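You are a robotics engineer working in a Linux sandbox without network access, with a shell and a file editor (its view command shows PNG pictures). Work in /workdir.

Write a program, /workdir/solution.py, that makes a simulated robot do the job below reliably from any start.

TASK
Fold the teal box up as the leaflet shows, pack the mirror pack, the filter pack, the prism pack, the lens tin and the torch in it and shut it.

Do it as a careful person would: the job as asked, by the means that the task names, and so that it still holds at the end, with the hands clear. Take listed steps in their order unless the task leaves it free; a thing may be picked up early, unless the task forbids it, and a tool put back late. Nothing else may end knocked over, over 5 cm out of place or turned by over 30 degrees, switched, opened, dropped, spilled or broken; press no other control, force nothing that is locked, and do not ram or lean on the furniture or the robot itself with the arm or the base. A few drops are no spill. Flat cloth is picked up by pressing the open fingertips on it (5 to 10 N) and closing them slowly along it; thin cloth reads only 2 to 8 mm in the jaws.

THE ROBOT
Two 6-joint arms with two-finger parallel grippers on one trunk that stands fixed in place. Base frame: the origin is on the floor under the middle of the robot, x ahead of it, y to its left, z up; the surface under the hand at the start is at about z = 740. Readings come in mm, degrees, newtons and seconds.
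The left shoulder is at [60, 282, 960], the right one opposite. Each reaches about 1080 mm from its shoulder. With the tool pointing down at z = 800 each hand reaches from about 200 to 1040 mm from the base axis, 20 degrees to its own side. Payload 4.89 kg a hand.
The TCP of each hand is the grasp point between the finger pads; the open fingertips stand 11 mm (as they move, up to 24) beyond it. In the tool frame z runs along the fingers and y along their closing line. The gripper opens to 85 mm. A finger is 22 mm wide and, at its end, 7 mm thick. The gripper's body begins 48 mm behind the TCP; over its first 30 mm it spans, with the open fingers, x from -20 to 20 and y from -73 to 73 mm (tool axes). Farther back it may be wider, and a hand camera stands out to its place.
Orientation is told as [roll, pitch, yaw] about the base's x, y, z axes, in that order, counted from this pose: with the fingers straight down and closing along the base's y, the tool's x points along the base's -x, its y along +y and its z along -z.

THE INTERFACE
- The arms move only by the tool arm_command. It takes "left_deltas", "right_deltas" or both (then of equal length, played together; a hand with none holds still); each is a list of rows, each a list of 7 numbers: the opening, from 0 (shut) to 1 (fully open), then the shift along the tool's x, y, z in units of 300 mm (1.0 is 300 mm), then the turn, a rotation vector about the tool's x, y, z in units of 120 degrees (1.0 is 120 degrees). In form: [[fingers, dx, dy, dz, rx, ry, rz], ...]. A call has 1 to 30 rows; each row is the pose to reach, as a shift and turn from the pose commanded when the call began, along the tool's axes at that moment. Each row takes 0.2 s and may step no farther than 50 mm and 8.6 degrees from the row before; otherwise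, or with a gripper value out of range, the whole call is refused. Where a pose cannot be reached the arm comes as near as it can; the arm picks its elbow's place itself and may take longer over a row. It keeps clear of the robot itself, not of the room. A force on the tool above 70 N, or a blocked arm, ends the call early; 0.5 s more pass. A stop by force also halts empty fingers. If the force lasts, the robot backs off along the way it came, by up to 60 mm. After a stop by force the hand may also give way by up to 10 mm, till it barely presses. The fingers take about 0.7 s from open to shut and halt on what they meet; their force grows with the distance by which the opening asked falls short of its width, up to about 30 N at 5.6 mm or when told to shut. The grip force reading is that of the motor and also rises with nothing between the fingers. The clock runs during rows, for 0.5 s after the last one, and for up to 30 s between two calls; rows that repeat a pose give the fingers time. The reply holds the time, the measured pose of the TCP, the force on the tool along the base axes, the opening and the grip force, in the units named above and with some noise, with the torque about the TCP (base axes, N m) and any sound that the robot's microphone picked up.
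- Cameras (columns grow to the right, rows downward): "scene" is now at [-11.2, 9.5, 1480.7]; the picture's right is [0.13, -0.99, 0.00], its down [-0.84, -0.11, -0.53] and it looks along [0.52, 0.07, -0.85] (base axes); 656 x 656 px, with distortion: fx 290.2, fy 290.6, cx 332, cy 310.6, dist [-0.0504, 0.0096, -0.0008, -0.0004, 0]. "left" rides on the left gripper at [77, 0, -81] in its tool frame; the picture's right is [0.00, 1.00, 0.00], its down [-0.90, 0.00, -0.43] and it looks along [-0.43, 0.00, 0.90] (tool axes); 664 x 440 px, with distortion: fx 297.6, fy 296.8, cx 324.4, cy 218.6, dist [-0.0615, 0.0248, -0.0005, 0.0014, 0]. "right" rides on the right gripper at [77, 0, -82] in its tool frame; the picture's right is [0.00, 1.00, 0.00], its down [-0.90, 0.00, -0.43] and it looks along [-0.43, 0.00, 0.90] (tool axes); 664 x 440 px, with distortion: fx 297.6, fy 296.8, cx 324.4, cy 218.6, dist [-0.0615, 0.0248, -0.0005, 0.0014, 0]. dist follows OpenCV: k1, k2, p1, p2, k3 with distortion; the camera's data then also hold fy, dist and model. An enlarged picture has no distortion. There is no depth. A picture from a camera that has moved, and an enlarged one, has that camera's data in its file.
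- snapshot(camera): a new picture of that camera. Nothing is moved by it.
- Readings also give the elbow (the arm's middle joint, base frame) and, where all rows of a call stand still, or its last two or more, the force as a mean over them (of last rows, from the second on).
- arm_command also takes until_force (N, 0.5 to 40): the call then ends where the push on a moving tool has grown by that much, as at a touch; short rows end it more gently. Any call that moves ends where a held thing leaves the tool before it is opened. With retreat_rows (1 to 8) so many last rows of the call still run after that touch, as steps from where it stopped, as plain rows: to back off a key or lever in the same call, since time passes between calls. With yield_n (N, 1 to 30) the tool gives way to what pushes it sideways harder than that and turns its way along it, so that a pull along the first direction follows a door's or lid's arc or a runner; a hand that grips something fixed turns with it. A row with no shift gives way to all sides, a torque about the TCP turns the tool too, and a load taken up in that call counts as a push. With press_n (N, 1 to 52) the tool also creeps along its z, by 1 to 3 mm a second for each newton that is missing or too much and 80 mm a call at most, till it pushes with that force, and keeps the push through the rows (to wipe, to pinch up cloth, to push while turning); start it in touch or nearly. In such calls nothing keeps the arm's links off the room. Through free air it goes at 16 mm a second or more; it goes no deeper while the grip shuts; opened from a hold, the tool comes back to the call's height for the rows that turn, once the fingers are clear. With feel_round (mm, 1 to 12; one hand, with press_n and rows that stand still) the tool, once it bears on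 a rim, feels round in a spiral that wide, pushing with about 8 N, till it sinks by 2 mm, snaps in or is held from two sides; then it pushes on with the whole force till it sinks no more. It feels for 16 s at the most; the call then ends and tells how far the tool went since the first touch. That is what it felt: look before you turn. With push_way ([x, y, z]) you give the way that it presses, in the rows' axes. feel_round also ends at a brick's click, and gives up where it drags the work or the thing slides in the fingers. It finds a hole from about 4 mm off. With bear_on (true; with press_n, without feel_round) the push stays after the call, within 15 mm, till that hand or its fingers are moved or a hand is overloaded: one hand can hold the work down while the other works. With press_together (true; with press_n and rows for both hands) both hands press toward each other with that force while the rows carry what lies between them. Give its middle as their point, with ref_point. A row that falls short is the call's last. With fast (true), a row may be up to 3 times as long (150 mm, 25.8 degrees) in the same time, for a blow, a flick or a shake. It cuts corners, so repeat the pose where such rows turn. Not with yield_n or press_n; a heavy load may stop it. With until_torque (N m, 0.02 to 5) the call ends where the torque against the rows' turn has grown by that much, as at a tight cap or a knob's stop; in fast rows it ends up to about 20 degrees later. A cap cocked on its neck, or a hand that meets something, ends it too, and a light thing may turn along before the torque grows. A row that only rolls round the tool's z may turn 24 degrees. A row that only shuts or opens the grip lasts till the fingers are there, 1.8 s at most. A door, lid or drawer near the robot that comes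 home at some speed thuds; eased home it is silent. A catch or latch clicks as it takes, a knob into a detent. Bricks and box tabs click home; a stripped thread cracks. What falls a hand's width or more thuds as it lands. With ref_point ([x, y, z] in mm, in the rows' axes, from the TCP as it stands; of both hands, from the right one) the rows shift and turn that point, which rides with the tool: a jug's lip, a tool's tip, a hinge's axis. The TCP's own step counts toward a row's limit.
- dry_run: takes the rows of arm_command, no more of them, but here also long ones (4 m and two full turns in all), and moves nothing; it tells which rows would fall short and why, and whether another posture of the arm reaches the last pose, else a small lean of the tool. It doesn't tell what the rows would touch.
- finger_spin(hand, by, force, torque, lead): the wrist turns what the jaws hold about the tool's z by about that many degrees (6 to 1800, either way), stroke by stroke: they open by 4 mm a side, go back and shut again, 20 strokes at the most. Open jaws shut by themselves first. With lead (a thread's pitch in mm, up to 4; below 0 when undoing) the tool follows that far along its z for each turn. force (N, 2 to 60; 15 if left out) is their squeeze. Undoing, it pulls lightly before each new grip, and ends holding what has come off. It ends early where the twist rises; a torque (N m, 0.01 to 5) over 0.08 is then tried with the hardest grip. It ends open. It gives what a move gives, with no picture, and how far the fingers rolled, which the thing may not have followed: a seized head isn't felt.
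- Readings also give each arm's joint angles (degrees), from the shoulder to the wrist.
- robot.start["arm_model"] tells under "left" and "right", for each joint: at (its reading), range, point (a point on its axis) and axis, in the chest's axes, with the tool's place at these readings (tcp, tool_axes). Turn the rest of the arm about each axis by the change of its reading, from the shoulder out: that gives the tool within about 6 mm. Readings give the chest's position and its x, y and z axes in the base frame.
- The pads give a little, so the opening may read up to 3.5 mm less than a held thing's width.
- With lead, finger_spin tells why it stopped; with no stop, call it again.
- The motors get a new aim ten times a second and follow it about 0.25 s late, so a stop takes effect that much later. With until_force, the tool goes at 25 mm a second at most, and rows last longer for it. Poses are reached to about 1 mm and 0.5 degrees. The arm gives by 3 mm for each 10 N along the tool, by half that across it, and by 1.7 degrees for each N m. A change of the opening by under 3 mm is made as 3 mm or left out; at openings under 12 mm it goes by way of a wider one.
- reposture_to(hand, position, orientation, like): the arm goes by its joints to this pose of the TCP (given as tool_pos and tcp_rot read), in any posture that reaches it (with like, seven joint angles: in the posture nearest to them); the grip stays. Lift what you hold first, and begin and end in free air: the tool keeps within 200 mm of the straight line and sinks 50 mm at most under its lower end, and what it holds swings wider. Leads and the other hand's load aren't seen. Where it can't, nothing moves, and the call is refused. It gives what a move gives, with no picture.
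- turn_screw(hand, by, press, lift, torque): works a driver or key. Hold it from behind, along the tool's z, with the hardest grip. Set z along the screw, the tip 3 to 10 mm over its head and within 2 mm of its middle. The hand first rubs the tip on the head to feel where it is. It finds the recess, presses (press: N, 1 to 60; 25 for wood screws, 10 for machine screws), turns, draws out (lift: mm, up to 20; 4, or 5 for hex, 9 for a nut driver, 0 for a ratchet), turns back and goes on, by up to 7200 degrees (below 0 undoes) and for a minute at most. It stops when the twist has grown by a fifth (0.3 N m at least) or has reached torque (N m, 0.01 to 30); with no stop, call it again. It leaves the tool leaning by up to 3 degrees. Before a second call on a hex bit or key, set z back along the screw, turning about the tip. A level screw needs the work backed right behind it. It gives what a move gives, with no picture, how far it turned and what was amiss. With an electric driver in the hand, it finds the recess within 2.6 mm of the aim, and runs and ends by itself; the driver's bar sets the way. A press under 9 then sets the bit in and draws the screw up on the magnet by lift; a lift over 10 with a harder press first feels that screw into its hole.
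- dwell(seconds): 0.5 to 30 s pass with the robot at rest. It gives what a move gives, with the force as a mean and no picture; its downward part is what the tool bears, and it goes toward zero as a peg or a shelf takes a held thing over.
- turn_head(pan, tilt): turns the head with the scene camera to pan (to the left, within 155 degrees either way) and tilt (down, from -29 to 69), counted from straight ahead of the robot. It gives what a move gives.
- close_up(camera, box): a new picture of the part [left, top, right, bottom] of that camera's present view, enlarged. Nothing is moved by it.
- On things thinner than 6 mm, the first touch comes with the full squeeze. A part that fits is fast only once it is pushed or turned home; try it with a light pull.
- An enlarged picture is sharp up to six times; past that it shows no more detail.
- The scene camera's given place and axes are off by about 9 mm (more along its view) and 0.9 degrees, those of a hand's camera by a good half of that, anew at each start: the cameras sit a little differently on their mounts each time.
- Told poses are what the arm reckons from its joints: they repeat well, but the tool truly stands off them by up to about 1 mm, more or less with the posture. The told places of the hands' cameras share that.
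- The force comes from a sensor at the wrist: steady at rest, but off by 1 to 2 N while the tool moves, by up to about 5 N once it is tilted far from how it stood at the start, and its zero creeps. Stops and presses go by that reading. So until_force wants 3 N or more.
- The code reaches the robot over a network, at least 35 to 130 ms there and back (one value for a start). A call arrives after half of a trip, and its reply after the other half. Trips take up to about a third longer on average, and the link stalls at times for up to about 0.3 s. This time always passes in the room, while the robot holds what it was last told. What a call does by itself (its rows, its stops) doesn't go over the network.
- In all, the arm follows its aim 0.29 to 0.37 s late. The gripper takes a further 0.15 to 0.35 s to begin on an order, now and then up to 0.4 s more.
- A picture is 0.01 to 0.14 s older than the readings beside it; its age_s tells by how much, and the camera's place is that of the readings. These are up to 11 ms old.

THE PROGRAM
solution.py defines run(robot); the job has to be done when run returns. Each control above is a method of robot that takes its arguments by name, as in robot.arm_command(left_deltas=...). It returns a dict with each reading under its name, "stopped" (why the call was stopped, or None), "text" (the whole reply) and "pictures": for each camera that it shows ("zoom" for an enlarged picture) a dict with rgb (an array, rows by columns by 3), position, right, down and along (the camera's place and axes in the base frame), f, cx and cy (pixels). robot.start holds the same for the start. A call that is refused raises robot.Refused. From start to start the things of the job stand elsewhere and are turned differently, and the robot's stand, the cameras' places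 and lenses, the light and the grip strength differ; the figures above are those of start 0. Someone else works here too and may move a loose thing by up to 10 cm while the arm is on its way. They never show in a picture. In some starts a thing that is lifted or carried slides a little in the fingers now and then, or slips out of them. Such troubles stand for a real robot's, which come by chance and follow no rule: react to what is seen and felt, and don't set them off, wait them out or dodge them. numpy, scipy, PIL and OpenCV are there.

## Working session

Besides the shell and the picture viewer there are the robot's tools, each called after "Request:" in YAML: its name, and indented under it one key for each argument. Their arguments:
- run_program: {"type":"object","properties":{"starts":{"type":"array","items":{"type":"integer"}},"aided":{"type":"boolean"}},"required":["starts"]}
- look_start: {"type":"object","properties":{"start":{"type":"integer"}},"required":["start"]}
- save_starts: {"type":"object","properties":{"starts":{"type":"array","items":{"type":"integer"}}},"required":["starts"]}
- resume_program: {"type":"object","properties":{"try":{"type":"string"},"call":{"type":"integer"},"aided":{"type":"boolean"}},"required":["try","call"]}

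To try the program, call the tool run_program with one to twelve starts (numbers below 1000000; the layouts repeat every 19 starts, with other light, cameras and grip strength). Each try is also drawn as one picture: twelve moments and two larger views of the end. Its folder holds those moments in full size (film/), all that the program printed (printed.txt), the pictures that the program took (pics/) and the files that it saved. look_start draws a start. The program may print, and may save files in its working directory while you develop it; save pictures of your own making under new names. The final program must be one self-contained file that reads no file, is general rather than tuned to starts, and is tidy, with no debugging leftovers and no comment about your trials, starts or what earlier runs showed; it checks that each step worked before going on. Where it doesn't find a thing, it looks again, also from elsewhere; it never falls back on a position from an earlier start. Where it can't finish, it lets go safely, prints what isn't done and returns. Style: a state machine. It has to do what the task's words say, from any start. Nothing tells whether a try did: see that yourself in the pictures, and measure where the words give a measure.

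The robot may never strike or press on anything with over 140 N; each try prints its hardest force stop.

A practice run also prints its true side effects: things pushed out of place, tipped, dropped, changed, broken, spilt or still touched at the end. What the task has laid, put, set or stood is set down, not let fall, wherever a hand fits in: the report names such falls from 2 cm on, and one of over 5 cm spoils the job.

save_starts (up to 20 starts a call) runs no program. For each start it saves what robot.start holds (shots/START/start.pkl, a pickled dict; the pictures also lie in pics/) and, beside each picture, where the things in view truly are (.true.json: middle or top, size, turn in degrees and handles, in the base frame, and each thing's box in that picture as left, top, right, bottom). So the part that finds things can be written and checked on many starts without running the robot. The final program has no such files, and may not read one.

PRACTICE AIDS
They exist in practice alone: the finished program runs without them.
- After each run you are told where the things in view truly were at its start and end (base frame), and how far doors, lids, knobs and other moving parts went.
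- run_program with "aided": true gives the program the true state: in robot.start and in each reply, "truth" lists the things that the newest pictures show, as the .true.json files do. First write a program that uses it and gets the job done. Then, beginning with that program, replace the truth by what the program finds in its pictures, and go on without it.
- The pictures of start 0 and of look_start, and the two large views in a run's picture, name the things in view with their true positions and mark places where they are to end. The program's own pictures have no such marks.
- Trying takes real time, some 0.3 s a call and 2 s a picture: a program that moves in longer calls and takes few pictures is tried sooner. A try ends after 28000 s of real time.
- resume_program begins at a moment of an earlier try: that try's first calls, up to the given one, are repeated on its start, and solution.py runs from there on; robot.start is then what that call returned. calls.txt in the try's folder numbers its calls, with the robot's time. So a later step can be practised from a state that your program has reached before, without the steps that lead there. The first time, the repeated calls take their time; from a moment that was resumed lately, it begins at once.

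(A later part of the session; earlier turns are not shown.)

```bash
cd /workdir && cat dev/final/40_arms.py dev/final/50_poses.py
```

```text
# ---------------------------------------------------------------------------- moving the hands

TIP = 24.0
OPEN = 85.0
HALF_FINGER = 11.0
FINGER_SPAN = 92.0
GIVE = 0.4
DOWN = np.diag([-1.0, 1.0, -1.0])

Pose = namedtuple("Pose", "tip axes opening")


class Trouble(Exception):
    """A step did not go as it should."""


def setback(opening):
    """How far the fingertips draw back from their shut place as they open."""
    return 57 * (0.995 - np.sqrt(1 - (opening / 114 - 0.101) ** 2))


def fingers_at(point, axes, opening):
    """The pose whose opened fingertips lie to both sides of a point."""
    return Pose(point + axes[:, 2] * setback(opening), axes, opening)


def upright(yaw, lean=0.0, toward=0.0):
    """Tool axes with the fingers down and the hand leaning toward a heading."""
    return turn(turn(Z, toward) @ Y, lean) @ turn(Z, yaw) @ DOWN


def shifted(pose, shift):
    return pose._replace(tip=pose.tip + shift)


def backed(pose, distance):
    return shifted(pose, -distance * pose.axes[:, 2])


def at_height(pose, z):
    return pose._replace(tip=vec(pose.tip[0], pose.tip[1], z))


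def between(a, b, part):
    return Pose(a.tip + part * (b.tip - a.tip), a.axes @ rotation(part * rotation_vector(a.axes.T @ b.axes)), b.opening)


def from_shoulder(hand, point):
    return point[:2] - (60.0, 420.0 * SIGN[hand])


def bearing(hand, point):
    """The tool's yaw over a point when the wrist is in the middle of its range."""
    x, y = from_shoulder(hand, point)
    return np.degrees(np.arctan2(y, x) + SIGN[hand] * np.arcsin(min(1, 133 / np.hypot(x, y))))


def wrist_yaw(hand, pose):
    """The tool's yaw, counted on from the middle of the wrist's range."""
    q = pose.axes @ DOWN
    middle = bearing(hand, pose.tip)
    return middle + wrap(np.degrees(np.arctan2(q[1, 0] - q[0, 1], q[0, 0] + q[1, 1])) - middle)


def route(hand, start, goal, height):
    """The way to a pose at a height, with the wrist turning inside its range."""
    ends = [at_height(pose, max(height, pose.tip[2])) for pose in (start, goal)]
    yaws = [wrist_yaw(hand, pose) for pose in ends]
    middle = between(*(pose._replace(axes=turn(Z, -yaw) @ pose.axes) for pose, yaw in zip(ends, yaws)), 0.5)
    return [ends[0], middle._replace(axes=turn(Z, np.mean(yaws)) @ middle.axes), ends[1], goal]


class Arms:
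    """Moves the hands through poses of the base frame and keeps what is commanded and what was read."""

    def __init__(self, robot):
        self.robot, self.reading = robot, robot.start
        self.pose = {hand: self.measured(hand) for hand in HANDS}
        self.clicks = 0

    def measured(self, hand):
        axes = Rotation.from_euler("xyz", self.reading[f"{hand}_tcp_rot"], degrees=True).as_matrix() @ DOWN
        return Pose(self.reading[f"{hand}_tool_pos"] + TIP * axes[:, 2], axes, min(OPEN, self.opening(hand)))

    def opening(self, hand):
        return self.reading[f"{hand}_opening"]

    def force(self, hand):
        return vec(*self.reading[f"{hand}_wrist_force"])

    def note(self, reply):
        self.reading = reply
        self.clicks += sum(line.count("click") for line in reply["text"].splitlines() if "heard" in line)
        return reply

    def resync(self, hand):
        self.pose[hand] = self.measured(hand)._replace(opening=self.pose[hand].opening)

    def deltas(self, rows):
        def row(start, pose):
            shift = start.axes.T @ (backed(pose, TIP).tip - backed(start, TIP).tip) / 300
            return [float(n) for n in (pose.opening / OPEN, *shift, *rotation_vector(start.axes.T @ pose.axes) / 120)]

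        return {f"{hand}_deltas": [row(self.pose[hand], pose) for pose in poses] for hand, poses in rows.items()}

    def rows(self, ways, step, swing):
        """The ways, cut into rows of at most a step and a swing, the hands in time with each other."""
        rows = {hand: [self.pose[hand]] for hand in ways}
        for goals in zip(*ways.values()):
            legs = [(poses[-1], goal) for poses, goal in zip(rows.values(), goals)]
            size = max(max(np.linalg.norm(b.tip - a.tip) / step,
                           np.linalg.norm(rotation_vector(a.axes.T @ b.axes)) / swing) for a, b in legs)
            count = max(1, int(np.ceil(size - 0.01)))
            for poses, (a, b) in zip(rows.values(), legs):
                poses += [between(a, b, (k + 1) / count) for k in range(count)]
        return {hand: poses[1:] for hand, poses in rows.items()}

    def move(self, ways, step=40.0, swing=8.0, rest=0):
        """Take each hand along its way; a stop because the fingers lost touch with something is passed over."""
        rows = self.rows({hand: way + way[-1:] * rest for hand, way in ways.items()}, step, swing)
        stops = 0
        while any(rows.values()):
            part = {hand: poses[:20] for hand, poses in rows.items()}
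            reply = self.note(self.robot.arm_command(**self.deltas(part)))
            stop = reply["stopped"]
            if not stop and "out of reach" not in reply["text"]:
                self.pose.update({hand: poses[-1] for hand, poses in part.items()})
                rows = {hand: poses[20:] for hand, poses in rows.items()}
                continue
            for hand in HANDS if stop else ways:
                self.resync(hand)
            stops += 1
            if "left the tool" not in (stop or "") or stops > 5:
                raise Trouble(stop or "a pose is out of reach")
            done = int(re.search(r"row (\d+)|$", stop).group(1) or 0)
            rows = self.rows({hand: poses[done:] or poses[-1:] for hand, poses in rows.items()}, step, swing)

    def touch(self, hand, goal, force=3.0):
        """Go straight toward a pose till something is felt; tells whether it was."""
        start = self.pose[hand]
        rows = self.rows({hand: [goal]}, max(4.0, np.linalg.norm(goal.tip - start.tip) / 29), 8.0)
        stop = self.note(self.robot.arm_command(**self.deltas(rows), until_force=force))["stopped"]
        way = goal.tip - start.tip
        self.pose[hand] = between(start, goal, (self.measured(hand).tip - start.tip) @ way / (way @ way) if stop else 1)
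        if stop and "as was asked" not in stop:
            self.resync(hand)
            raise Trouble(stop)
        return bool(stop)

    def bear_down(self, hand, force):
        """Press straight down with a force, and keep pressing till the hand is moved."""
        down = [float(n) for n in -self.pose[hand].axes[2]]
        rows = self.deltas({hand: [self.pose[hand]] * 3})
        self.note(self.robot.arm_command(**rows, press_n=force, bear_on=True, push_way=down))

    def grip(self, hand, opening):
        self.move({hand: [self.pose[hand]._replace(opening=opening)]}, rest=1)
        return self.opening(hand)

    def rise(self, hand, height):
        """Lift a hand straight up out of touch, and take up its pose afresh if it has strayed from the commanded."""
        if self.pose[hand].tip[2] < height - 1:
            clear = at_height(self.pose[hand], min(height, self.pose[hand].tip[2] + 25))
            self.move({hand: [between(self.pose[hand], clear, 0.5), clear, at_height(clear, height)]}, rest=1)
        if np.linalg.norm(self.measured(hand).tip - self.pose[hand].tip) > 2.5:
            self.resync(hand)

    def travel(self, hand, goal, height):
        self.rise(hand, height)
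        self.move({hand: route(hand, self.pose[hand], goal, height)[1:]}, step=45, rest=1)

    def can_reach(self, ways):
        return "short" not in self.robot.dry_run(**self.deltas(ways))["text"]

    def wait(self, seconds):
        self.note(self.robot.dwell(seconds=seconds))


# ---------------------------------------------------------------------------- poses in the box frame

def placed(box, pose):
    """A pose of the box frame in the base frame."""
    return Pose(box.to_base(pose.tip), box.axes @ pose.axes, pose.opening)


def holding_pose(u, v, toward, lean):
    """The shut fingertips on the box's floor, the hand leaning out of the other's way."""
    return Pose(vec(u, v, CARD + HALF_FINGER * cos_sin(lean)[1]), upright(toward + 180, lean, toward), 0.0)


class Crease(namedtuple("Crease", "point out length camera_side")):
    """A crease of the flat blank, on whose panel the open hand works with the narrow faces of both fingers."""

    def pose(self, first, second=None):
        """The fingertips at these (distance, height) from the crease."""
        first, second = (self.out * distance + Z * height for distance, height in (first, second or first))
        y = -self.camera_side * unit(FINGER_SPAN * np.cross(Z, self.out) + first - second)
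        x = unit(np.cross(Z, y))
        middle = self.point + (first + second) / 2 + self.out * HALF_FINGER
        return fingers_at(middle, np.column_stack([x, y, np.cross(x, y)]), OPEN)

    def under(self, angle, radius, drop):
        """The fingertips under the panel's edge as it swings up."""
        c, s = cos_sin(angle)
        return self.pose((radius * c + s * CARD / 2, radius * s - drop))

    def over(self, angle, radius, height=0.0):
        """The fingertips on the outside of a panel that is bent past the upright about a crease at a height."""
        c, s = cos_sin(angle)
        return self.pose((radius * c + s * CARD / 2, height + radius * s + (1 - c) * CARD / 2))


def side_crease(side, u=0.0):
    return Crease(vec(u, SIGN[side] * HALF_WIDTH, 0), SIGN[side] * Y, 48.3, 1)


FRONT_CREASE = Crease(-HALF_LENGTH * X, -X, FRONT_EDGE - HALF_LENGTH, 1)
LID_CREASE = Crease(LID_HINGE * X, X, FLAP_EDGE - LID_HINGE, -1)


def ear_pose(side, end, angle, last):
    """The shut fingers behind an ear of a raised side, turned as they are to be at the last angle."""
    def way(angle):
        c, s = cos_sin(angle)
        return vec(end * c, -SIGN[side] * s, 0)

    push, normal = way(last + 90), way(angle + 90)
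    axes = axes_from(-push, 0.09 * push - Z)
    thickness = HALF_FINGER * abs(axes[:, 0] @ normal) + 13 * abs(axes[:, 1] @ normal) + CARD / 2
    return Pose(vec(end * EAR_HINGE, SIGN[side] * 87.5, 15) + 42 * way(angle) - thickness * normal, axes, 0.0)


# The inner pad's u, the fingertips' w and the opening that roll the inner wall down.
ROLL = [(-100, 82, 60), (-63, 71, 55), (-55, 55, 50), (-54.5, 42.4, 44), (-59.6, 32.5, 35), (-61, 20, 32),
        (-65, 13, 28), (-70, 10, 23), (-75, 10, 18), (-80, 10, 13)]


def astride_pose(u, w, opening):
    """The fingers astride the front wall, the inner one's pad at u."""
    return fingers_at(vec(u - opening / 2, -10, w), upright(90), opening)


def lid_frame(wall, lid):
    """The middle of the lid's crease, the way along the lid and the way off its inner face."""
    c, s = cos_sin(wall)
    crease = vec(HALF_LENGTH + WALL * c, 0, CARD / 2 + WALL * s)
    c, s = cos_sin(wall + lid)
    return crease, vec(c, 0, s), vec(-s, 0, c)


def wing_pinch(side, wall, lid, angle, opening, slant):
    """A wing at an angle between the pads, the hand slanting toward the lid's free end."""
    crease, along, inward = lid_frame(wall, lid)
    out = vec(*cos_sin(angle)) @ (SIGN[side] * Y, inward)
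    c, s = cos_sin(slant)
    tip = crease + 120 * along + SIGN[side] * WING_HINGE * Y + (14 + HALF_FINGER * s) * out
    return Pose(tip, axes_from(out, -c * out - s * along), opening)


def flap_pinch(wall, lid, angle, opening):
    """The flap at an angle between the pads, the hand slanting to the left."""
    crease, along, inward = lid_frame(wall, lid)
    out = vec(*cos_sin(angle)) @ (along, inward)
    c, s = cos_sin(35)
    return Pose(crease + LID_LENGTH * along + 20 * Y + (14 + HALF_FINGER * s) * out,
                axes_from(Y, -c * out - s * Y), opening)


def corner_pose(crease, out, inward, up, angle, depth, slant):
    """One fingertip on the lid's outside and one on that of a tab, which hangs on a crease at an angle."""
    c, s = cos_sin(angle)
    reach = depth * c + s * CARD / 2
    c, s = cos_sin(35)
    opening = (depth + CARD / 2) / s
    across, down = out * c + inward * s, inward * c - out * s
    middle = crease + out * (reach - opening * c) - inward * CARD / 2 + across * opening / 2
    c, s = cos_sin(slant)
    return fingers_at(middle - 9 * abs(s) * down, axes_from(up * c + down * s, down * c - up * s), opening)


def wing_corner(side, wall, lid, angle, slant=0.0, place=120.0):
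    crease, along, inward = lid_frame(wall, lid)
    out = SIGN[side] * Y
    return corner_pose(crease + place * along + WING_HINGE * out, out, inward, along, angle, 25, slant)


def flap_corner(wall, lid, angle):
    crease, along, inward = lid_frame(wall, lid)
    return corner_pose(crease + LID_LENGTH * along - 30 * Y, along, inward, -Y, angle, 26, 35)


def back_stop_pose(u, w):
    """The open fingers behind the back wall."""
    return fingers_at(vec(u + 10, -10, w), upright(0, 25, 0), OPEN)
```

```bash
cd /workdir && cat dev/final/60_job.py
```

```text
# ---------------------------------------------------------------------------- the job

EARS = [(side, end) for side in ("right", "left") for end in ("front", "back")]
FOLDING_PLACE = (515.0, 288.0)
PACKING_PLACE = (440.0, 290.0)
LOOKOUTS = [(400, -110), (530, -110), (400, 100), (300, -60), (430, -300), (400, 290), (300, 150)]
SETTING_TIME = 10
LEAST_WIDTH = 10


class Job:
    """The robot's skills with the box, and what is known of the box and the goods."""

    def __init__(self, robot):
        self.robot, self.arms = robot, Arms(robot)
        self.mounts = {hand: np.zeros(6) for hand in HANDS}
        self.box, self.expected, self.table_views = None, {}, []
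        self.packed, self.astray = set(), {}
        self.misses, self.wrong_sightings = Counter(), Counter()

    # ------------------------------------------------------------------------ moving about the box

    def placed(self, pose):
        return placed(self.box, pose)

    def go(self, hand, *poses, **how):
        self.arms.move({hand: [self.placed(pose) for pose in poses]}, **how)

    def go_both(self, *pairs, **how):
        self.arms.move({hand: [self.placed(pose) for pose in way] for hand, way in zip(HANDS, zip(*pairs))}, **how)

    def headroom(self):
        return max(self.box.outline_points()[:, 2].max() + 50, TABLE + 110)

    def travel(self, hand, pose, height=None):
        self.arms.travel(hand, self.placed(pose), self.headroom() if height is None else TABLE + height)

    def park(self, hand):
        x, y = (450, 570) if hand == "left" else (440, min(self.box["y"], 290) - 350)
        pose = Pose(vec(x, y, TABLE + 190), upright(bearing(hand, self.box.origin)), OPEN)
        self.arms.travel(hand, pose, self.headroom() if hand == "left" else TABLE + 130)

    def clear_hands(self):
        """Park the right hand; the left one goes first where it is over it."""
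        if self.arms.pose["right"].tip[2] < min(TABLE + 100, self.arms.pose["left"].tip[2]):
            self.park("left")
        self.park("right")

    def let_go(self):
        """Free both hands of whatever they pinch or press; a good is set down first."""
        for hand in HANDS:
            pose, width = self.arms.pose[hand], self.arms.opening(hand)
            if pose.opening == 0 and width > LEAST_WIDTH:
                self.arms.touch(hand, at_height(pose, TABLE))
            if pose.opening == 0 and width > 1.5:
                self.arms.grip(hand, max(30.0, width + 8))
            self.arms.move({hand: [backed(self.arms.pose[hand], 45)]}, step=15, rest=1)
            self.arms.resync(hand)

    # ------------------------------------------------------------------------ looking

    def view(self, camera):
        picture = self.robot.snapshot(camera=camera)["pictures"][camera]
        return View(camera, picture, self.mounts.get(camera, np.zeros(6)))

    def view_from(self, hand, tip, yaw, height=None):
        middle = bearing(hand, tip)
        pose = Pose(tip, upright(middle + np.clip(wrap(yaw - middle), -155, 155)), OPEN)
        self.arms.travel(hand, pose, height or tip[2])
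        return self.view(hand)

    def search_table(self, box):
        """Roughly where the box is, by the head's camera; the head turns where it doesn't see it."""
        for pan in (None, 15, 40, -10):
            if pan is not None:
                self.arms.note(self.robot.turn_head(pan=pan, tilt=58))
            found, score = search_place(self.view("scene"), box.changed({"x": 520, "y": 200}), 400, 180)
            if score > 0.55:
                return found
        raise Trouble("the box is not in sight")

    def find_blank(self):
        """Find the flat blank, and from views of it how the cameras sit on the hands."""
        box = self.box = self.search_table(Box(dict.fromkeys(PLACE + HINGES, 0.0)))
        self.park("right")
        views = [self.view_from("left", box.to_base((75, 0, 290)), box["heading"] - 90)]
        x, y, _ = box.to_base((FLAP_EDGE - FRONT_EDGE) * X)
        guesses = box, box.changed({"x": x, "y": y, "heading": wrap(box["heading"] + 180)})
        box = best_match(views, [fit(views, search_place(views[0], guess, 120, 18)[0]) for guess in guesses], reach=4.0)
        views += [self.view_from("left", box.to_base((150, 0, 200)), box["heading"]),
                  self.view_from("left", box.to_base((0, 0, 220)), box["heading"] + 90)]
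        self.park("left")
        middle = box.to_base(50 * X)
        views += [self.view_from("right", middle + (-20, -140, 250), 90),
                  self.view_from("right", middle + (-60, -60, 190), 0),
                  self.view_from("right", box.to_base((-60, -80, 100)), 20)]
        box = fit(views, box, mounts=self.mounts)
        if min(agreement([view], box).mean() for view in views) < 0.7:
            raise Trouble("the views of the blank don't agree")
        self.box, self.table_views = box, views

    def inspect(self):
        """Clear the hands and measure the box: its place, the creases just worked on and what is in it."""
        self.clear_hands()
        for _ in range(3):
            shape = self.box.to_box(self.box.changed(self.expected).outline_points())
            (front, _, _), (back, _, top) = shape.min(0), shape.max(0)
            height = max(240, top + 60, self.headroom() - TABLE)
            views = [self.view_from("left", self.box.to_base((u, v, height)), self.box["heading"] + yaw)
                     for u, v, yaw in (((front + back) / 2, 25, -90), (front + 115, 0, 0))]
            box = measure(views, self.box, self.expected)
            if agreement(views, box).mean() < 0.6:
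                box = measure(views, search_place(views[0], self.box, 130, 42)[0], self.expected)
            if agreement(views, box).mean() >= 0.6:
                self.box, self.expected = box, {}
                self.check_goods(views)
                return
            self.park("left")
            self.box = self.search_table(self.box)
        raise Trouble("the box doesn't look as it should")

    def confirm(self, hand):
        """Check, from where a hand is about to work, that the box has not been moved."""
        views = [self.view(hand)]
        guesses = self.box, search_place(views[0], self.box, 100, 12)[0]
        near, far = (fit(views, guess, reaches=(8, 5, 3)) for guess in guesses)
        box = far if agreement(views, far, reach=3.0).sum() > 1.3 * agreement(views, near, reach=3.0).sum() else near
        if agreement(views, box, reach=3.0).mean() < 0.25 or np.linalg.norm(box.origin - self.box.origin) > 10:
            raise Trouble("the box is not where it was")

    def check_goods(self, views):
        """Note which goods the views show on their spots in the open box, and which lie astray in it."""
        self.astray = {}
        if self.box["flap"] < 50 or self.box["back wall"] > 65:
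            return
        for name, view in itertools.product(GOODS, views):
            sighting = find_good(view, GOODS[name], self.box.to_base(CARD * Z), 75)
            if sighting and np.abs(self.box.to_box(sighting.middle)[:2]).max() < 80:
                self.astray[name] = sighting
        for name, sighting in list(self.astray.items()):
            self.packed.discard(name)
            if self.is_on_spot(sighting) or self.misses[name] > 3:
                self.packed.add(name)
                del self.astray[name]

    def is_on_spot(self, sighting):
        askew = 0 if sighting.heading is None else wrap(sighting.heading - self.box["heading"], 180)
        return np.linalg.norm(self.box.to_box(sighting.middle)[:2] - sighting.good.spot) < 9 and abs(askew) < 20

    # ------------------------------------------------------------------------ moving the box

    def is_at(self, place):
        return np.linalg.norm(self.box.origin[:2] - place) < 10 and abs(self.box["heading"]) < 4

    def finger_room(self, box, crease):
        """How much of the table, where the fingers come down beside a flat panel, is taken."""
        spots = [crease.point + crease.out * (crease.length + d) + np.cross(Z, crease.out) * t
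                 for d in range(8, 42, 6) for t in range(-60, 61, 10)]
        return obstructed(self.table_views, box.to_base(spots)).mean()

    def second_side_place(self):
        """The folding place, or one farther left where the right hand would have no room there."""
        def crowding(place):
            return round(self.finger_room(self.box.changed(dict(zip(PLACE, (*place, 0)))), side_crease("right")), 2)

        places = [vec(*FOLDING_PLACE) + vec(-4, 16) * k for k in range(4)]
        return min(places, key=crowding) if "right" in self.flat_sides() else places[0]

    def sliding_way(self, place, pinch):
        """The box's places on a way to a place that sweeps over least of what else is on the table."""
        start, goal = vec(*(self.box[key] for key in PLACE)), vec(*place, 0)
        shape = self.box.to_box(self.box.outline_points()) * (1.04, 1.08, 0)

        def way(x, y, turned):
            via = vec(*(start + goal)[:2] / 2 + (x, y), start[2] * (1 - turned))
            stations = np.vstack([np.linspace(start, via, 6)[1:], np.linspace(via, goal, 6)[1:]])
            return [self.box.changed(dict(zip(PLACE, station))) for station in stations]

        def cost(via):
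            boxes = way(*via)
            nearest = min(np.linalg.norm(from_shoulder("left", box.to_base(pinch.tip))) for box in boxes)
            swept = obstructed(self.table_views, np.array([box.to_base(shape) for box in boxes])).sum()
            return swept + max(0, 320 - nearest) * 10 + np.hypot(*via[:2]) / 20 + 6 * abs(via[2] - 0.5)

        return way(*min(itertools.product((-50, 0, 50), (0, 40, 80), (0.1, 0.5, 0.9)), key=cost))

    def slide_box(self, place):
        """Take the box by a raised side and slide it to a place."""
        side = "left" if self.box["left side"] > 70 else "right"
        lean = 30 * cos_sin(self.box[f"{side} side"])[0]
        pinch = Pose(vec(40, SIGN[side] * (HALF_WIDTH + 0.5), 18), upright(0), 0.0)
        beside = shifted(pinch, SIGN[side] * lean * Y)._replace(opening=32.0)
        self.travel("left", shifted(beside, 60 * Z))
        self.confirm("left")
        self.go("left", shifted(beside, 40 * Z))
        if self.arms.touch("left", self.placed(beside), 4.0):
            raise Trouble("the fingers don't get astride the side")
        self.go("left", pinch, rest=1)
        if not 1.5 < self.arms.opening("left") < 6:
            raise Trouble("the side is not in the fingers")
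        boxes = self.sliding_way(place, pinch)
        self.box = boxes[-1]
        way = [placed(box, shifted(pinch, 2 * Z)) for box in boxes] + [self.placed(pinch)]
        self.arms.move({"left": way}, step=20, swing=5)
        self.arms.grip("left", 32.0)

    # ------------------------------------------------------------------------ folding

    def hold_down(self, holder, hold, force, hover):
        """Pin the floor with one hand and bring the other to hover over its work."""
        worker = OTHER[holder]
        goals = {holder: shifted(hold, 60 * Z), worker: hover}
        for hand in HANDS:
            self.travel(hand, goals[hand], None if hand == "left" else 130)
        if not self.arms.touch(holder, self.placed(shifted(hold, -6 * Z)), 4.0):
            raise Trouble("the floor of the box is not felt")
        if abs(self.arms.pose[holder].tip[2] - TABLE - hold.tip[2]) > 4:
            raise Trouble("the finger has met something else than the floor")
        self.arms.bear_down(holder, force)
        self.confirm(worker)

    def pry_up(self, hand, crease, angle, push):
        """Get both fingertips under a panel's edge; returns the crease as felt and how far in they are.

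        One finger lifts the edge by friction while the other waits on the table, then they change over.
        """
        edge = crease.length
        self.go(hand, crease.pose((edge + 7, 12)))
        if not self.arms.touch(hand, self.placed(crease.pose((edge + 7, -5)))):
            raise Trouble("the table is not felt")
        level = self.arms.pose[hand].tip[2] - self.placed(crease.pose((edge + 7, 0))).tip[2]
        if level > 2.2:
            raise Trouble("the fingers have come down on something")
        crease = crease._replace(point=crease.point + level * Z)
        near, far = edge - push * GIVE, edge + 4
        if edge * cos_sin(angle)[1] > 5:
            self.go(hand, crease.pose((near, 0.5)), step=3)
            return crease, near
        self.go(hand, crease.pose((edge + 5, -0.4), (edge + 12, 0.8)), step=4, rest=1)
        unloaded = self.arms.force(hand)
        self.go(hand, crease.pose((near, -0.4), (far, 0.8)), step=2, rest=1)
        felt = (self.arms.force(hand) - unloaded) @ self.box.axes @ crease.out
        slack = np.clip((push - felt) * GIVE, -1.5, 2.5)
        near, far = near - slack, far - slack
        self.go(hand, crease.pose((near, -0.4), (far, 0.8)), step=1, rest=1)
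        self.go(hand, crease.pose((near, 6), (far, 0.5)), step=1, rest=1)
        for places in (((near, 6), (far, 6)), ((far, 0.5), (near, 0.5))):
            self.go(hand, *(crease.pose(place, (near, 0.5)) for place in places), step=1, swing=1.5, rest=1)
        return crease, near

    def flat_sides(self):
        return [side for side in HANDS if self.box[f"{side} side"] < 72]

    def side_plan(self, lifter, side, u):
        crease = side_crease(side, u)
        return lifter, side, crease, holding_pose(u / 2, -30 * SIGN[side], -90 * SIGN[side], 20)

    def raise_first_side(self):
        """Raise the side that has room beside it and that the arms reach where the blank lies."""
        plans = [self.side_plan("left" if (self.box.axes @ Y)[1] * SIGN[side] > 0 else "right", side, u)
                 for side in HANDS for u in (0, 28, -28)]

        def cost(plan):
            lifter, _, crease, _ = plan
            reach = np.linalg.norm(from_shoulder(lifter, self.box.to_base(crease.pose((55, 0)).tip)))
            return 20 * self.finger_room(self.box, crease) + abs(crease.point[0]) / 200 + abs(reach - 560) / 1000

        for hand in HANDS:
            self.park(hand)
        for lifter, side, crease, hold in sorted(plans, key=cost):
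            poses = {lifter: [crease.pose((55, 130)), crease.pose((62, -5)), crease.over(152, 40)],
                     OTHER[lifter]: [shifted(hold, 60 * Z), hold, hold]}
            ways = {hand: route(hand, self.arms.pose[hand], self.placed(way[0]), TABLE + 130)[1:]
                    + [self.placed(pose) for pose in way[1:]] for hand, way in poses.items()}
            if self.arms.can_reach(ways):
                return self.raise_side(lifter, side, crease, hold)
        raise Trouble("no side of the blank is in reach")

    def raise_second_side(self):
        side = min(self.flat_sides(), key=lambda side: self.box[f"{side} side"])
        self.raise_side(*self.side_plan(side, side, 0))

    def raise_side(self, hand, side, crease, hold):
        """Lift a side and bend it far past the upright, so that it springs back to stand."""
< truncated lines 285-375 >
...  self.hold_for_lid(LID_CREASE.pose((LID_CREASE.length - 30, 170)))
        crease, radius = self.pry_up("left", LID_CREASE, self.box["lid"], 7)
        angles = (3, 6, 9, 12, 16, 20, 25, 30, 35, 40, 46, 52, 58, 62)
        self.go("left", *(crease.under(a, radius, 6 + max(0, a - 25) / 2) for a in angles), step=15, rest=1)
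        self.arms.wait(SETTING_TIME)
        self.go("left", *(crease.under(angle, crease.length, 22) for angle in (55, 45, 35, 25)),
                crease.pose((crease.length + 12, 75)), crease.pose((crease.length + 12, 150)), step=25)

    def pinch(self, pose):
        """Close the left hand on a panel of the lid."""
        self.travel("left", backed(pose, 55))
        self.go("left", backed(pose, 35))
        if self.arms.touch("left", self.placed(pose), 6.0):
            raise Trouble("a finger has met the panel's edge")
        if not 1.5 < self.arms.grip("left", 0.0) < 6:
            raise Trouble("the panel is not in the fingers")

    def unpinch(self):
        self.arms.grip("left", 30.0)
        self.arms.move({"left": [backed(self.arms.pose["left"], 75)]})

    def raise_back_wall(self):
        """Swing the back wall upright by the lid's left wing."""
        wall, lid = self.box["back wall"], self.box["lid"]
        self.expected = {"back wall": 41, "lid": lid + 3, "left wing": 14}
        self.hold_under_lid()
        self.pinch(wing_pinch("left", wall, lid, 15, 44.0, 45))
        self.go("left", *(wing_pinch("left", angle, lid, 15, 0.0, 45) for angle in np.linspace(wall, 90, 14)), rest=1)
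        self.arms.wait(SETTING_TIME)
        self.go("left", *(wing_pinch("left", angle, lid + 4, 15, 0.0, 45) for angle in range(80, 39, -10)))
        self.unpinch()

    def flat_wings(self):
        return [side for side in HANDS if self.box[f"{side} wing"] < 58]

    def fold_wing(self):
        side = self.flat_wings()[0]
        wall, lid, start = self.box["back wall"], self.box["lid"], self.box[f"{side} wing"]
        slant = 45 if side == "left" else 50
        self.expected = {"back wall": wall, "lid": lid, f"{side} wing": 70}
        self.hold_under_lid()
        self.pinch(wing_pinch(side, wall, lid, start, 50.0, slant))
        self.go("left", *(wing_pinch(side, wall, lid, a, 0.0, slant) for a in np.linspace(start, 128, 9)), rest=1)
        self.arms.wait(3)
        self.go("left", *(wing_pinch(side, wall, lid, a, 0.0, slant) for a in (110, 90, 70)))
        self.unpinch()

    def fold_flap(self):
        """Roll the flap inward; the lid is let down meanwhile, to keep the wrist in its range."""
        wall, lid, start = self.box["back wall"], self.box["lid"], self.box["flap"]
        self.expected = {"back wall": 34, "lid": 24, "flap": 73}

        def rolled(angle, lowered):
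            return flap_pinch(wall + (25 - wall) * lowered, lid + (12.5 - lid) * lowered, angle, 0.0)

        self.hold_under_lid()
        self.pinch(flap_pinch(wall, lid, start, 50.0))
        self.go("left", *(rolled(start + (125 - start) * part, part) for part in np.linspace(0, 1, 8)), rest=1)
        self.arms.wait(SETTING_TIME)
        self.go("left", rolled(110, 0.88), rolled(90, 0.7), rolled(74, 0.3))
        self.unpinch()

    # ------------------------------------------------------------------------ packing

    def unpacked(self):
        return [name for name in GOODS if name not in self.packed]

    def search_good(self, name):
        """Look for a good from one lookout after another; a sighting that proved wrong shifts their order."""
        for x, y in np.roll(LOOKOUTS, -self.wrong_sightings[name], 0):
            view = self.view_from("right", vec(x, y, TABLE + 280), 0)
            sighting = find_good(view, GOODS[name], vec(x + 20, y, TRAY), 280)
            if sighting:
                return sighting._replace(middle=resting_point(view, sighting))
        raise Trouble(f"the {name} is not in sight")

    def look_closely(self, name, near, hover):
        """Find a good under a hovering pose; where glare hides it, look from beside that pose and come back."""
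        for shift in ((0, 0, 0), (0, 70, 30), (0, -70, 30), (-60, 0, 30)):
            self.arms.travel("right", shifted(hover, shift), hover.tip[2] + shift[2])
            sighting = find_good(self.view("right"), GOODS[name], near, 25)
            if sighting:
                if any(shift):
                    self.arms.travel("right", hover, hover.tip[2])
                return sighting
        self.wrong_sightings[name] += 1
        raise Trouble(f"the {name} is not where it was")

    def take(self, name, sighting, by_its_ends):
        """Pick a good up after a last look from right over it; returns how it lay."""
        for _ in range(4):
            good, aimed = sighting.good, sighting
            heading = self.box["heading"] if aimed.heading is None else aimed.heading
            span = good.length if by_its_ends else good.width
            yaw = 10 + wrap(heading + 90 * by_its_ends - 10, 180)
            grasp = fingers_at(aimed.middle + (good.height - 12) * Z, upright(yaw), span)._replace(opening=span + 16)
            sighting = self.look_closely(name, aimed.middle, shifted(grasp, 55 * Z))
            turned = 0 if sighting.heading is None else wrap(sighting.heading - heading, 180)
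            if np.linalg.norm(sighting.middle - aimed.middle) < 2.5 and abs(turned) < 3 and sighting.good == good:
                break
        self.misses[name] += 1
        if self.arms.touch("right", shifted(grasp, sighting.middle - aimed.middle)):
            raise Trouble(f"the fingers don't get round the {name}")
        if self.arms.grip("right", 0.0) < LEAST_WIDTH:
            raise Trouble(f"the {name} is not in the fingers")
        self.misses[name] = 0
        return sighting

    def carry(self, pose):
        self.arms.move({"right": [pose]}, step=25, swing=6, rest=1)
        if self.arms.opening("right") < LEAST_WIDTH:
            raise Trouble("a good has slipped out of the fingers")

    def set_down(self, pose):
        """Lower a good till it stands, and open the fingers."""
        self.arms.touch("right", shifted(pose, -7 * Z))
        self.arms.grip("right", self.arms.opening("right") + 7)

    def pack_good(self):
        """Carry the next good low over the table, lift it over the wall and set it down on its spot.

        One that the fingers didn't get round is taken by its ends and first laid on the free table.
        """
        name = self.unpacked()[0]
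        by_its_ends = self.misses[name] % 2 == 1
        self.park("left")
        sighting = self.astray.get(name) or self.search_good(name)
        if self.is_on_spot(sighting):
            self.packed.add(name)
            return
        foot, _, good = self.take(name, sighting, by_its_ends)
        grasp = self.arms.pose["right"]
        hold = grasp.tip[2] - foot[2]
        low, high = TABLE + hold + 35, TABLE + hold + 60
        from_outside = self.box.to_box(foot)[1] < -HALF_WIDTH
        self.carry(at_height(grasp, low if from_outside else high))
        if by_its_ends:
            free = self.placed(Pose(vec(0, -155, hold), upright(90), 0.0))
            self.carry(at_height(free, self.arms.pose["right"].tip[2]))
            self.set_down(free)
            return
        if from_outside:
            self.carry(at_height(self.placed(Pose(vec(good.spot[0], -135, 0), upright(0), 0.0)), low))
        spot = self.aim_at_spot(good, hold)
        self.carry(at_height(self.arms.pose["right"], high))
        self.carry(at_height(spot, high))
        self.set_down(spot)

    def aim_at_spot(self, good, hold):
        """The pose that puts a good on its spot, by how the box stands and how the good sits in the fingers."""
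        self.confirm("right")
        pose = self.arms.pose["right"]
        foot = pose.tip - hold * Z
        held = find_good(self.view("right"), good, foot, 15) or Sighting(foot, None, good)
        askew = 0 if held.heading is None else np.clip(wrap(held.heading - wrist_yaw("right", pose), 180), -12, 12)
        slid = np.clip((held.middle - foot) @ pose.axes[:, 0], -12, 12)
        spot = self.placed(Pose(vec(*good.spot, CARD + hold), upright(-askew), 0.0))
        return shifted(spot, -slid * spot.axes[:, 0])

    # ------------------------------------------------------------------------ shutting

    def lid_angle(self):
        return self.box["back wall"] + self.box["lid"]

    def is_shut(self):
        return self.lid_angle() > 175 and self.box["flap"] > 45

    def guide_wings_in(self):
        """Bring the lid over with a hand on each corner, pressing the wings in so that they enter the box."""
        def corner(side, wall, lid, wing):
            slant = np.interp(wall + lid, (48, 66, 86, 104, 118, 128, 136), (68, 60, 45, 30, 15, 5, 0))
            return wing_corner(side, wall, lid, wing, slant, np.interp(wall + lid, (48, 104), (100, 120)))

        wall, lid = min(self.box["back wall"] - 2, 60), min(self.box["lid"] - 8, 44)
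        self.expected = {"back wall": 88, "lid": 64, "left wing": 88, "right wing": 88}
        self.travel("left", shifted(corner("left", wall, lid, 40), 65 * Y))
        self.go("left", corner("left", wall, lid, 58), step=20)
        stages = [stage for stage in ((40, 26), (50, 36), (60, 44)) if sum(stage) >= wall + lid]
        self.go("left", *(corner("left", *stage, 58) for stage in stages), step=15, rest=1)
        self.travel("right", shifted(corner("right", 58, 42, 40), -45 * Y), 200)
        self.go("right", corner("right", 60, 44, 58), step=20, rest=1)
        try:
            for stage in ((62, 45), (70, 48), (76, 52), (80, 56), (83, 60), (85, 65), (86, 70)):
                self.go_both([corner(side, *stage, 94) for side in HANDS], step=7, rest=1)
                if max(np.linalg.norm(self.arms.force(hand)) for hand in HANDS) > 20:
                    raise Trouble("a wing has caught on a side")
            self.go_both([corner(side, 86, 74, 86) for side in HANDS], step=6, rest=1)
        finally:
            self.arms.move({hand: [backed(self.arms.pose[hand], 50)] for hand in HANDS}, step=20)

    def tuck_flap(self):
        """With the left hand behind the box, tuck the flap behind the front wall and press the lid down."""
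        wall, lid = self.box["back wall"], self.box["lid"]
        self.expected = {"back wall": 88, "lid": 92, "flap": 88}
        self.travel("left", back_stop_pose(120, 110))
        self.go("left", back_stop_pose(115, 36))
        self.go("left", back_stop_pose(HALF_LENGTH + CARD / 2 + 36 * cos_sin(wall)[0] + 1, 36), step=5, rest=1)
        if wall + lid < 168:
            start = flap_corner(wall - 2, lid - 2, 55)
            self.travel("right", backed(start, 45), 180)
            self.go("right", start, step=15, rest=1)
            for stage in ((68, 80), (68, 95), (68, 108), (74, 106), (78, 106), (80.5, 106), (80.5, 88)):
                self.go("right", flap_corner(90, *stage), step=6, rest=1)
                if np.linalg.norm(self.arms.force("right")) > 20:
                    break
            self.arms.move({"right": [backed(self.arms.pose["right"], 45)]}, step=20)
        press = Pose(vec(-65, 0, 54), upright(90, 20, -100), 0.0)
        self.travel("right", shifted(press, 45 * Z), 110)
        self.arms.touch("right", self.placed(press), 14.0)
        self.arms.wait(2)
        self.arms.rise("right", TABLE + 110)
        self.go("left", back_stop_pose(112, 40), step=5)


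# ---------------------------------------------------------------------------- the state machine

class State(Enum):
    FIND_BLANK = "finding the blank"
    FIRST_SIDE = "raising the first side"
    SECOND_SIDE = "raising the second side"
    EARS = "folding the ears in"
    FRONT_WALL = "raising the front wall"
    ROLL = "rolling the front wall in and locking its tabs"
    LID = "lifting the lid"
    BACK_WALL = "raising the back wall"
    WINGS = "folding the wings"
    FLAP = "folding the flap"
    PACK = "packing the goods"
    WINGS_IN = "guiding the wings into the box"
    FLAP_IN = "tucking the flap in and shutting the lid"


def folding_place(job):
    return FOLDING_PLACE


def packing_place(job):
    return PACKING_PLACE


# What a state does, how often it may do so, where the box has to stand for it and how to tell that it is done.
Rule = namedtuple("Rule", "action attempts place is_done")
RULES = {
    State.FIND_BLANK: Rule(Job.find_blank, 4, None, lambda job: bool(job.table_views)),
    State.FIRST_SIDE: Rule(Job.raise_first_side, 6, None, lambda job: len(job.flat_sides()) < 2),
    State.SECOND_SIDE: Rule(Job.raise_second_side, 8, Job.second_side_place, lambda job: not job.flat_sides()),
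    State.EARS: Rule(Job.fold_ears, 8, folding_place, lambda job: not job.open_ears()),
    State.FRONT_WALL: Rule(Job.raise_front_wall, 6, folding_place, lambda job: job.box["front wall"] > 30),
    State.ROLL: Rule(Job.roll_front_wall, 5, folding_place, Job.front_is_locked),
    State.LID: Rule(Job.lift_lid, 8, packing_place, lambda job: job.lid_angle() > 14),
    State.BACK_WALL: Rule(Job.raise_back_wall, 5, packing_place, lambda job: job.box["back wall"] > 26),
    State.WINGS: Rule(Job.fold_wing, 7, packing_place, lambda job: not job.flat_wings()),
    State.FLAP: Rule(Job.fold_flap, 5, packing_place, lambda job: job.box["flap"] > 58),
    State.PACK: Rule(Job.pack_good, 20, packing_place, lambda job: not job.unpacked()),
    State.WINGS_IN: Rule(Job.guide_wings_in, 4, packing_place, lambda job: job.lid_angle() > 138),
    State.FLAP_IN: Rule(Job.tuck_flap, 4, None, Job.is_shut),
}


def attempt(job, action, *arguments):
    """Run an action; where it goes wrong, say why and free the hands."""
    try:
        action(job, *arguments)
        return True
    except (Trouble, job.robot.Refused) as trouble:
        print(f"{action.__name__}: {trouble}")
    try:
        job.let_go()
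    except (Trouble, job.robot.Refused) as trouble:
        print(f"let_go: {trouble}")
    return False


def step(job, state):
    """Do a state's action once, or first bring the box to its place; then look at what came of it."""
    rule = RULES[state]
    if rule.place and not job.is_at(rule.place(job)):
        attempt(job, Job.slide_box, rule.place(job))
    else:
        attempt(job, rule.action)
    return state is State.FIND_BLANK or any(attempt(job, Job.inspect) for _ in range(2))


def run(robot):
    job, attempts = Job(robot), Counter()
    pending = list(State)
    while pending:
        state = pending[0]
        if RULES[state].is_done(job):
            pending.pop(0)
            continue
        attempts[state] += 1
        if attempts[state] > RULES[state].attempts or not step(job, state):
            break
    for hand in HANDS if job.box else ():
        attempt(job, Job.park, hand)
    if pending:
        print("Not done: " + "; ".join(state.value for state in pending) + ".")
    else:
        print("The box is packed and shut.")
```

```bash
cd /workdir && sed -n 280,380p dev/final/60_job.py
```

```text
        side = min(self.flat_sides(), key=lambda side: self.box[f"{side} side"])
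        self.raise_side(*self.side_plan(side, side, 0))

    def raise_side(self, hand, side, crease, hold):
        """Lift a side and bend it far past the upright, so that it springs back to stand."""
        self.expected = {f"{side} side": 86, f"{side} front ear": -12, f"{side} back ear": -12}
        self.hold_down(OTHER[hand], hold, 30, crease.pose((55, 130)))
        crease, radius = self.pry_up(hand, crease, self.box[f"{side} side"], 11)
        self.go(hand, *(crease.under(angle, radius, 5.5) for angle in range(10, 51, 5)), crease.pose((12, 30)), step=4)
        self.go(hand, *(crease.over(angle, 40.3) for angle in (*range(90, 147, 8), 152)), step=6, rest=1)
        self.arms.wait(SETTING_TIME)
        self.go(hand, *(crease.over(angle, 40.3) for angle in range(152, 89, -10)),
                crease.pose((15, 38)), crease.pose((30, 42)), crease.pose((30, 90)), step=12)

    def open_ears(self):
        return [(side, end) for side, end in EARS if self.box[f"{side} {end} ear"] < 68]

    def fold_ears(self):
        """Sweep the open ears of one side inward."""
        hand = self.open_ears()[0][0]
        ends = [end for side, end in self.open_ears() if side == hand]
        self.expected = {f"{hand} side": 84, **{f"{hand} {end} ear": 83 for end in ends}}
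        hover = Pose(vec(0, SIGN[hand] * 130, 170), upright(-90 * SIGN[hand]), OPEN)
        self.hold_down(OTHER[hand], holding_pose(0, -30 * SIGN[hand], -90 * SIGN[hand], 20), 25, hover)
        for end in ends:
            way, last = (-1, 137) if end == "front" else (1, 145)
            self.travel(hand, ear_pose(hand, way, -40, last), 75)
            self.go(hand, *(ear_pose(hand, way, a, last) for a in (*range(-24, last, 12), last)), step=10, rest=1)
            self.arms.wait(SETTING_TIME)
            self.go(hand, *(ear_pose(hand, way, a, last) for a in (*range(last, 62, -15), 62)), step=15)
        self.travel(hand, Pose(vec(0, SIGN[hand] * 170, 110), upright(0), 0.0), 75)

    def raise_front_wall(self):
        """Lift the front wall and bend its top over the ears."""
        self.expected = {"front wall": 52, "wall top": 31, "inner wall": 16}
        self.hold_down("left", holding_pose(35, 30, 70, 25), 30, FRONT_CREASE.pose((110, 130)))
        crease, radius = self.pry_up("right", FRONT_CREASE, self.box["front wall"], 8)
        angles = (6, 10, 14, 18, 22, 28, 34, 40, 50, 60, 70, 80, 90)
        radii = np.interp(angles, (6, 22), (radius, crease.length - 2))
        self.go("right", *(crease.under(a, radius, 6 + a / 12) for a, radius in zip(angles, radii)), step=6)
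        self.go("right", *(crease.over(angle, 44, 47.8) for angle in (110, 135, 160, 180)), step=6, rest=1)
        self.arms.wait(SETTING_TIME)
        self.go("right", *(crease.over(angle, 44, 47.8) for angle in (160, 135, 110)),
                crease.pose((10, 90)), crease.pose((55, 85)), crease.pose((65, 120)), step=12)

    def front_stands(self):
        return self.box["front wall"] > 80 and self.box["wall top"] + self.box["inner wall"] > 160

    def front_is_locked(self):
        return self.front_stands() and (self.arms.clicks >= 2 or self.box["wall top"] > 86)

    def roll_front_wall(self):
        """Roll the inner wall down between the fingers, then press its tabs into their slots."""
        self.expected = {"front wall": 89, "wall top": 89, "inner wall": 90}
        self.hold_down("left", holding_pose(35, 30, 70, 25), 35, Pose(vec(-130, -30, 170), upright(90), OPEN))
        if not self.front_stands():
            self.roll_inner_wall()
        for u, v in ((-87, -10), (-85.5, -48), (-84, -10)):
            top = Pose(vec(u, v, 62), upright(90), 0.0)
            self.go("right", shifted(top, 18 * Z), rest=2)
            self.go("right", top)
            self.go("right", shifted(top, -24 * Z), step=2, rest=3)
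            self.arms.rise("right", TABLE + 80)

    def roll_inner_wall(self):
        """The tabs drag on the floor at the end, so the hand helps the fingers by pulling till the wall is shut."""
        self.arms.clicks = 0
        edge = self.box.to_box(self.box.outline_points()[EDGE_PANEL == list(PANELS).index("inner wall")])
        u, _, w = edge[edge[:, 2].argmax()]
        self.go("right", astride_pose(u - 25, 130, 60), astride_pose(u - 25, min(w - 14, 80), 60))
        self.go("right", *(astride_pose(*stage) for stage in ROLL[:2]), step=12, rest=1)
        for stage in ROLL[2:]:
            self.go("right", astride_pose(*stage), step=4, rest=1)
        for pull in (0, 2, 4, 6, 8, 10):
            self.go("right", astride_pose(-85.5 - pull, 9, 5), step=2, rest=4)
            if self.arms.opening("right") < 11:
                break
        shut = self.arms.opening("right") < 12.5
        self.go("right", astride_pose(-85.5, 9, 5), step=2)
        self.arms.grip("right", 34.0)
        self.arms.rise("right", TABLE + 85)
        if not shut:
            raise Trouble("the inner wall doesn't go home")
        self.box = self.box.changed({f"{side} {part}": 89 for side in HANDS for part in ("side", "front ear")})

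    def hold_for_lid(self, hover):
        self.hold_down("right", holding_pose(-28, -30, -105, 25), 35, hover)

    def hold_under_lid(self):
        height = self.headroom() - TABLE + 10
        self.hold_for_lid(Pose(vec(140, 60, max(height, 200)), upright(-90), OPEN))

    def lift_lid(self):
        """Bend the lid up off the table, so that its wings can be pinched."""
        self.expected = {"back wall": 0, "lid": 23, "flap": 1}
        self.hold_for_lid(LID_CREASE.pose((LID_CREASE.length - 30, 170)))
        crease, radius = self.pry_up("left", LID_CREASE, self.box["lid"], 7)
        angles = (3, 6, 9, 12, 16, 20, 25, 30, 35, 40, 46, 52, 58, 62)
        self.go("left", *(crease.under(a, radius, 6 + max(0, a - 25) / 2) for a in angles), step=15, rest=1)
        self.arms.wait(SETTING_TIME)
        self.go("left", *(crease.under(angle, crease.length, 22) for angle in (55, 45, 35, 25)),
```

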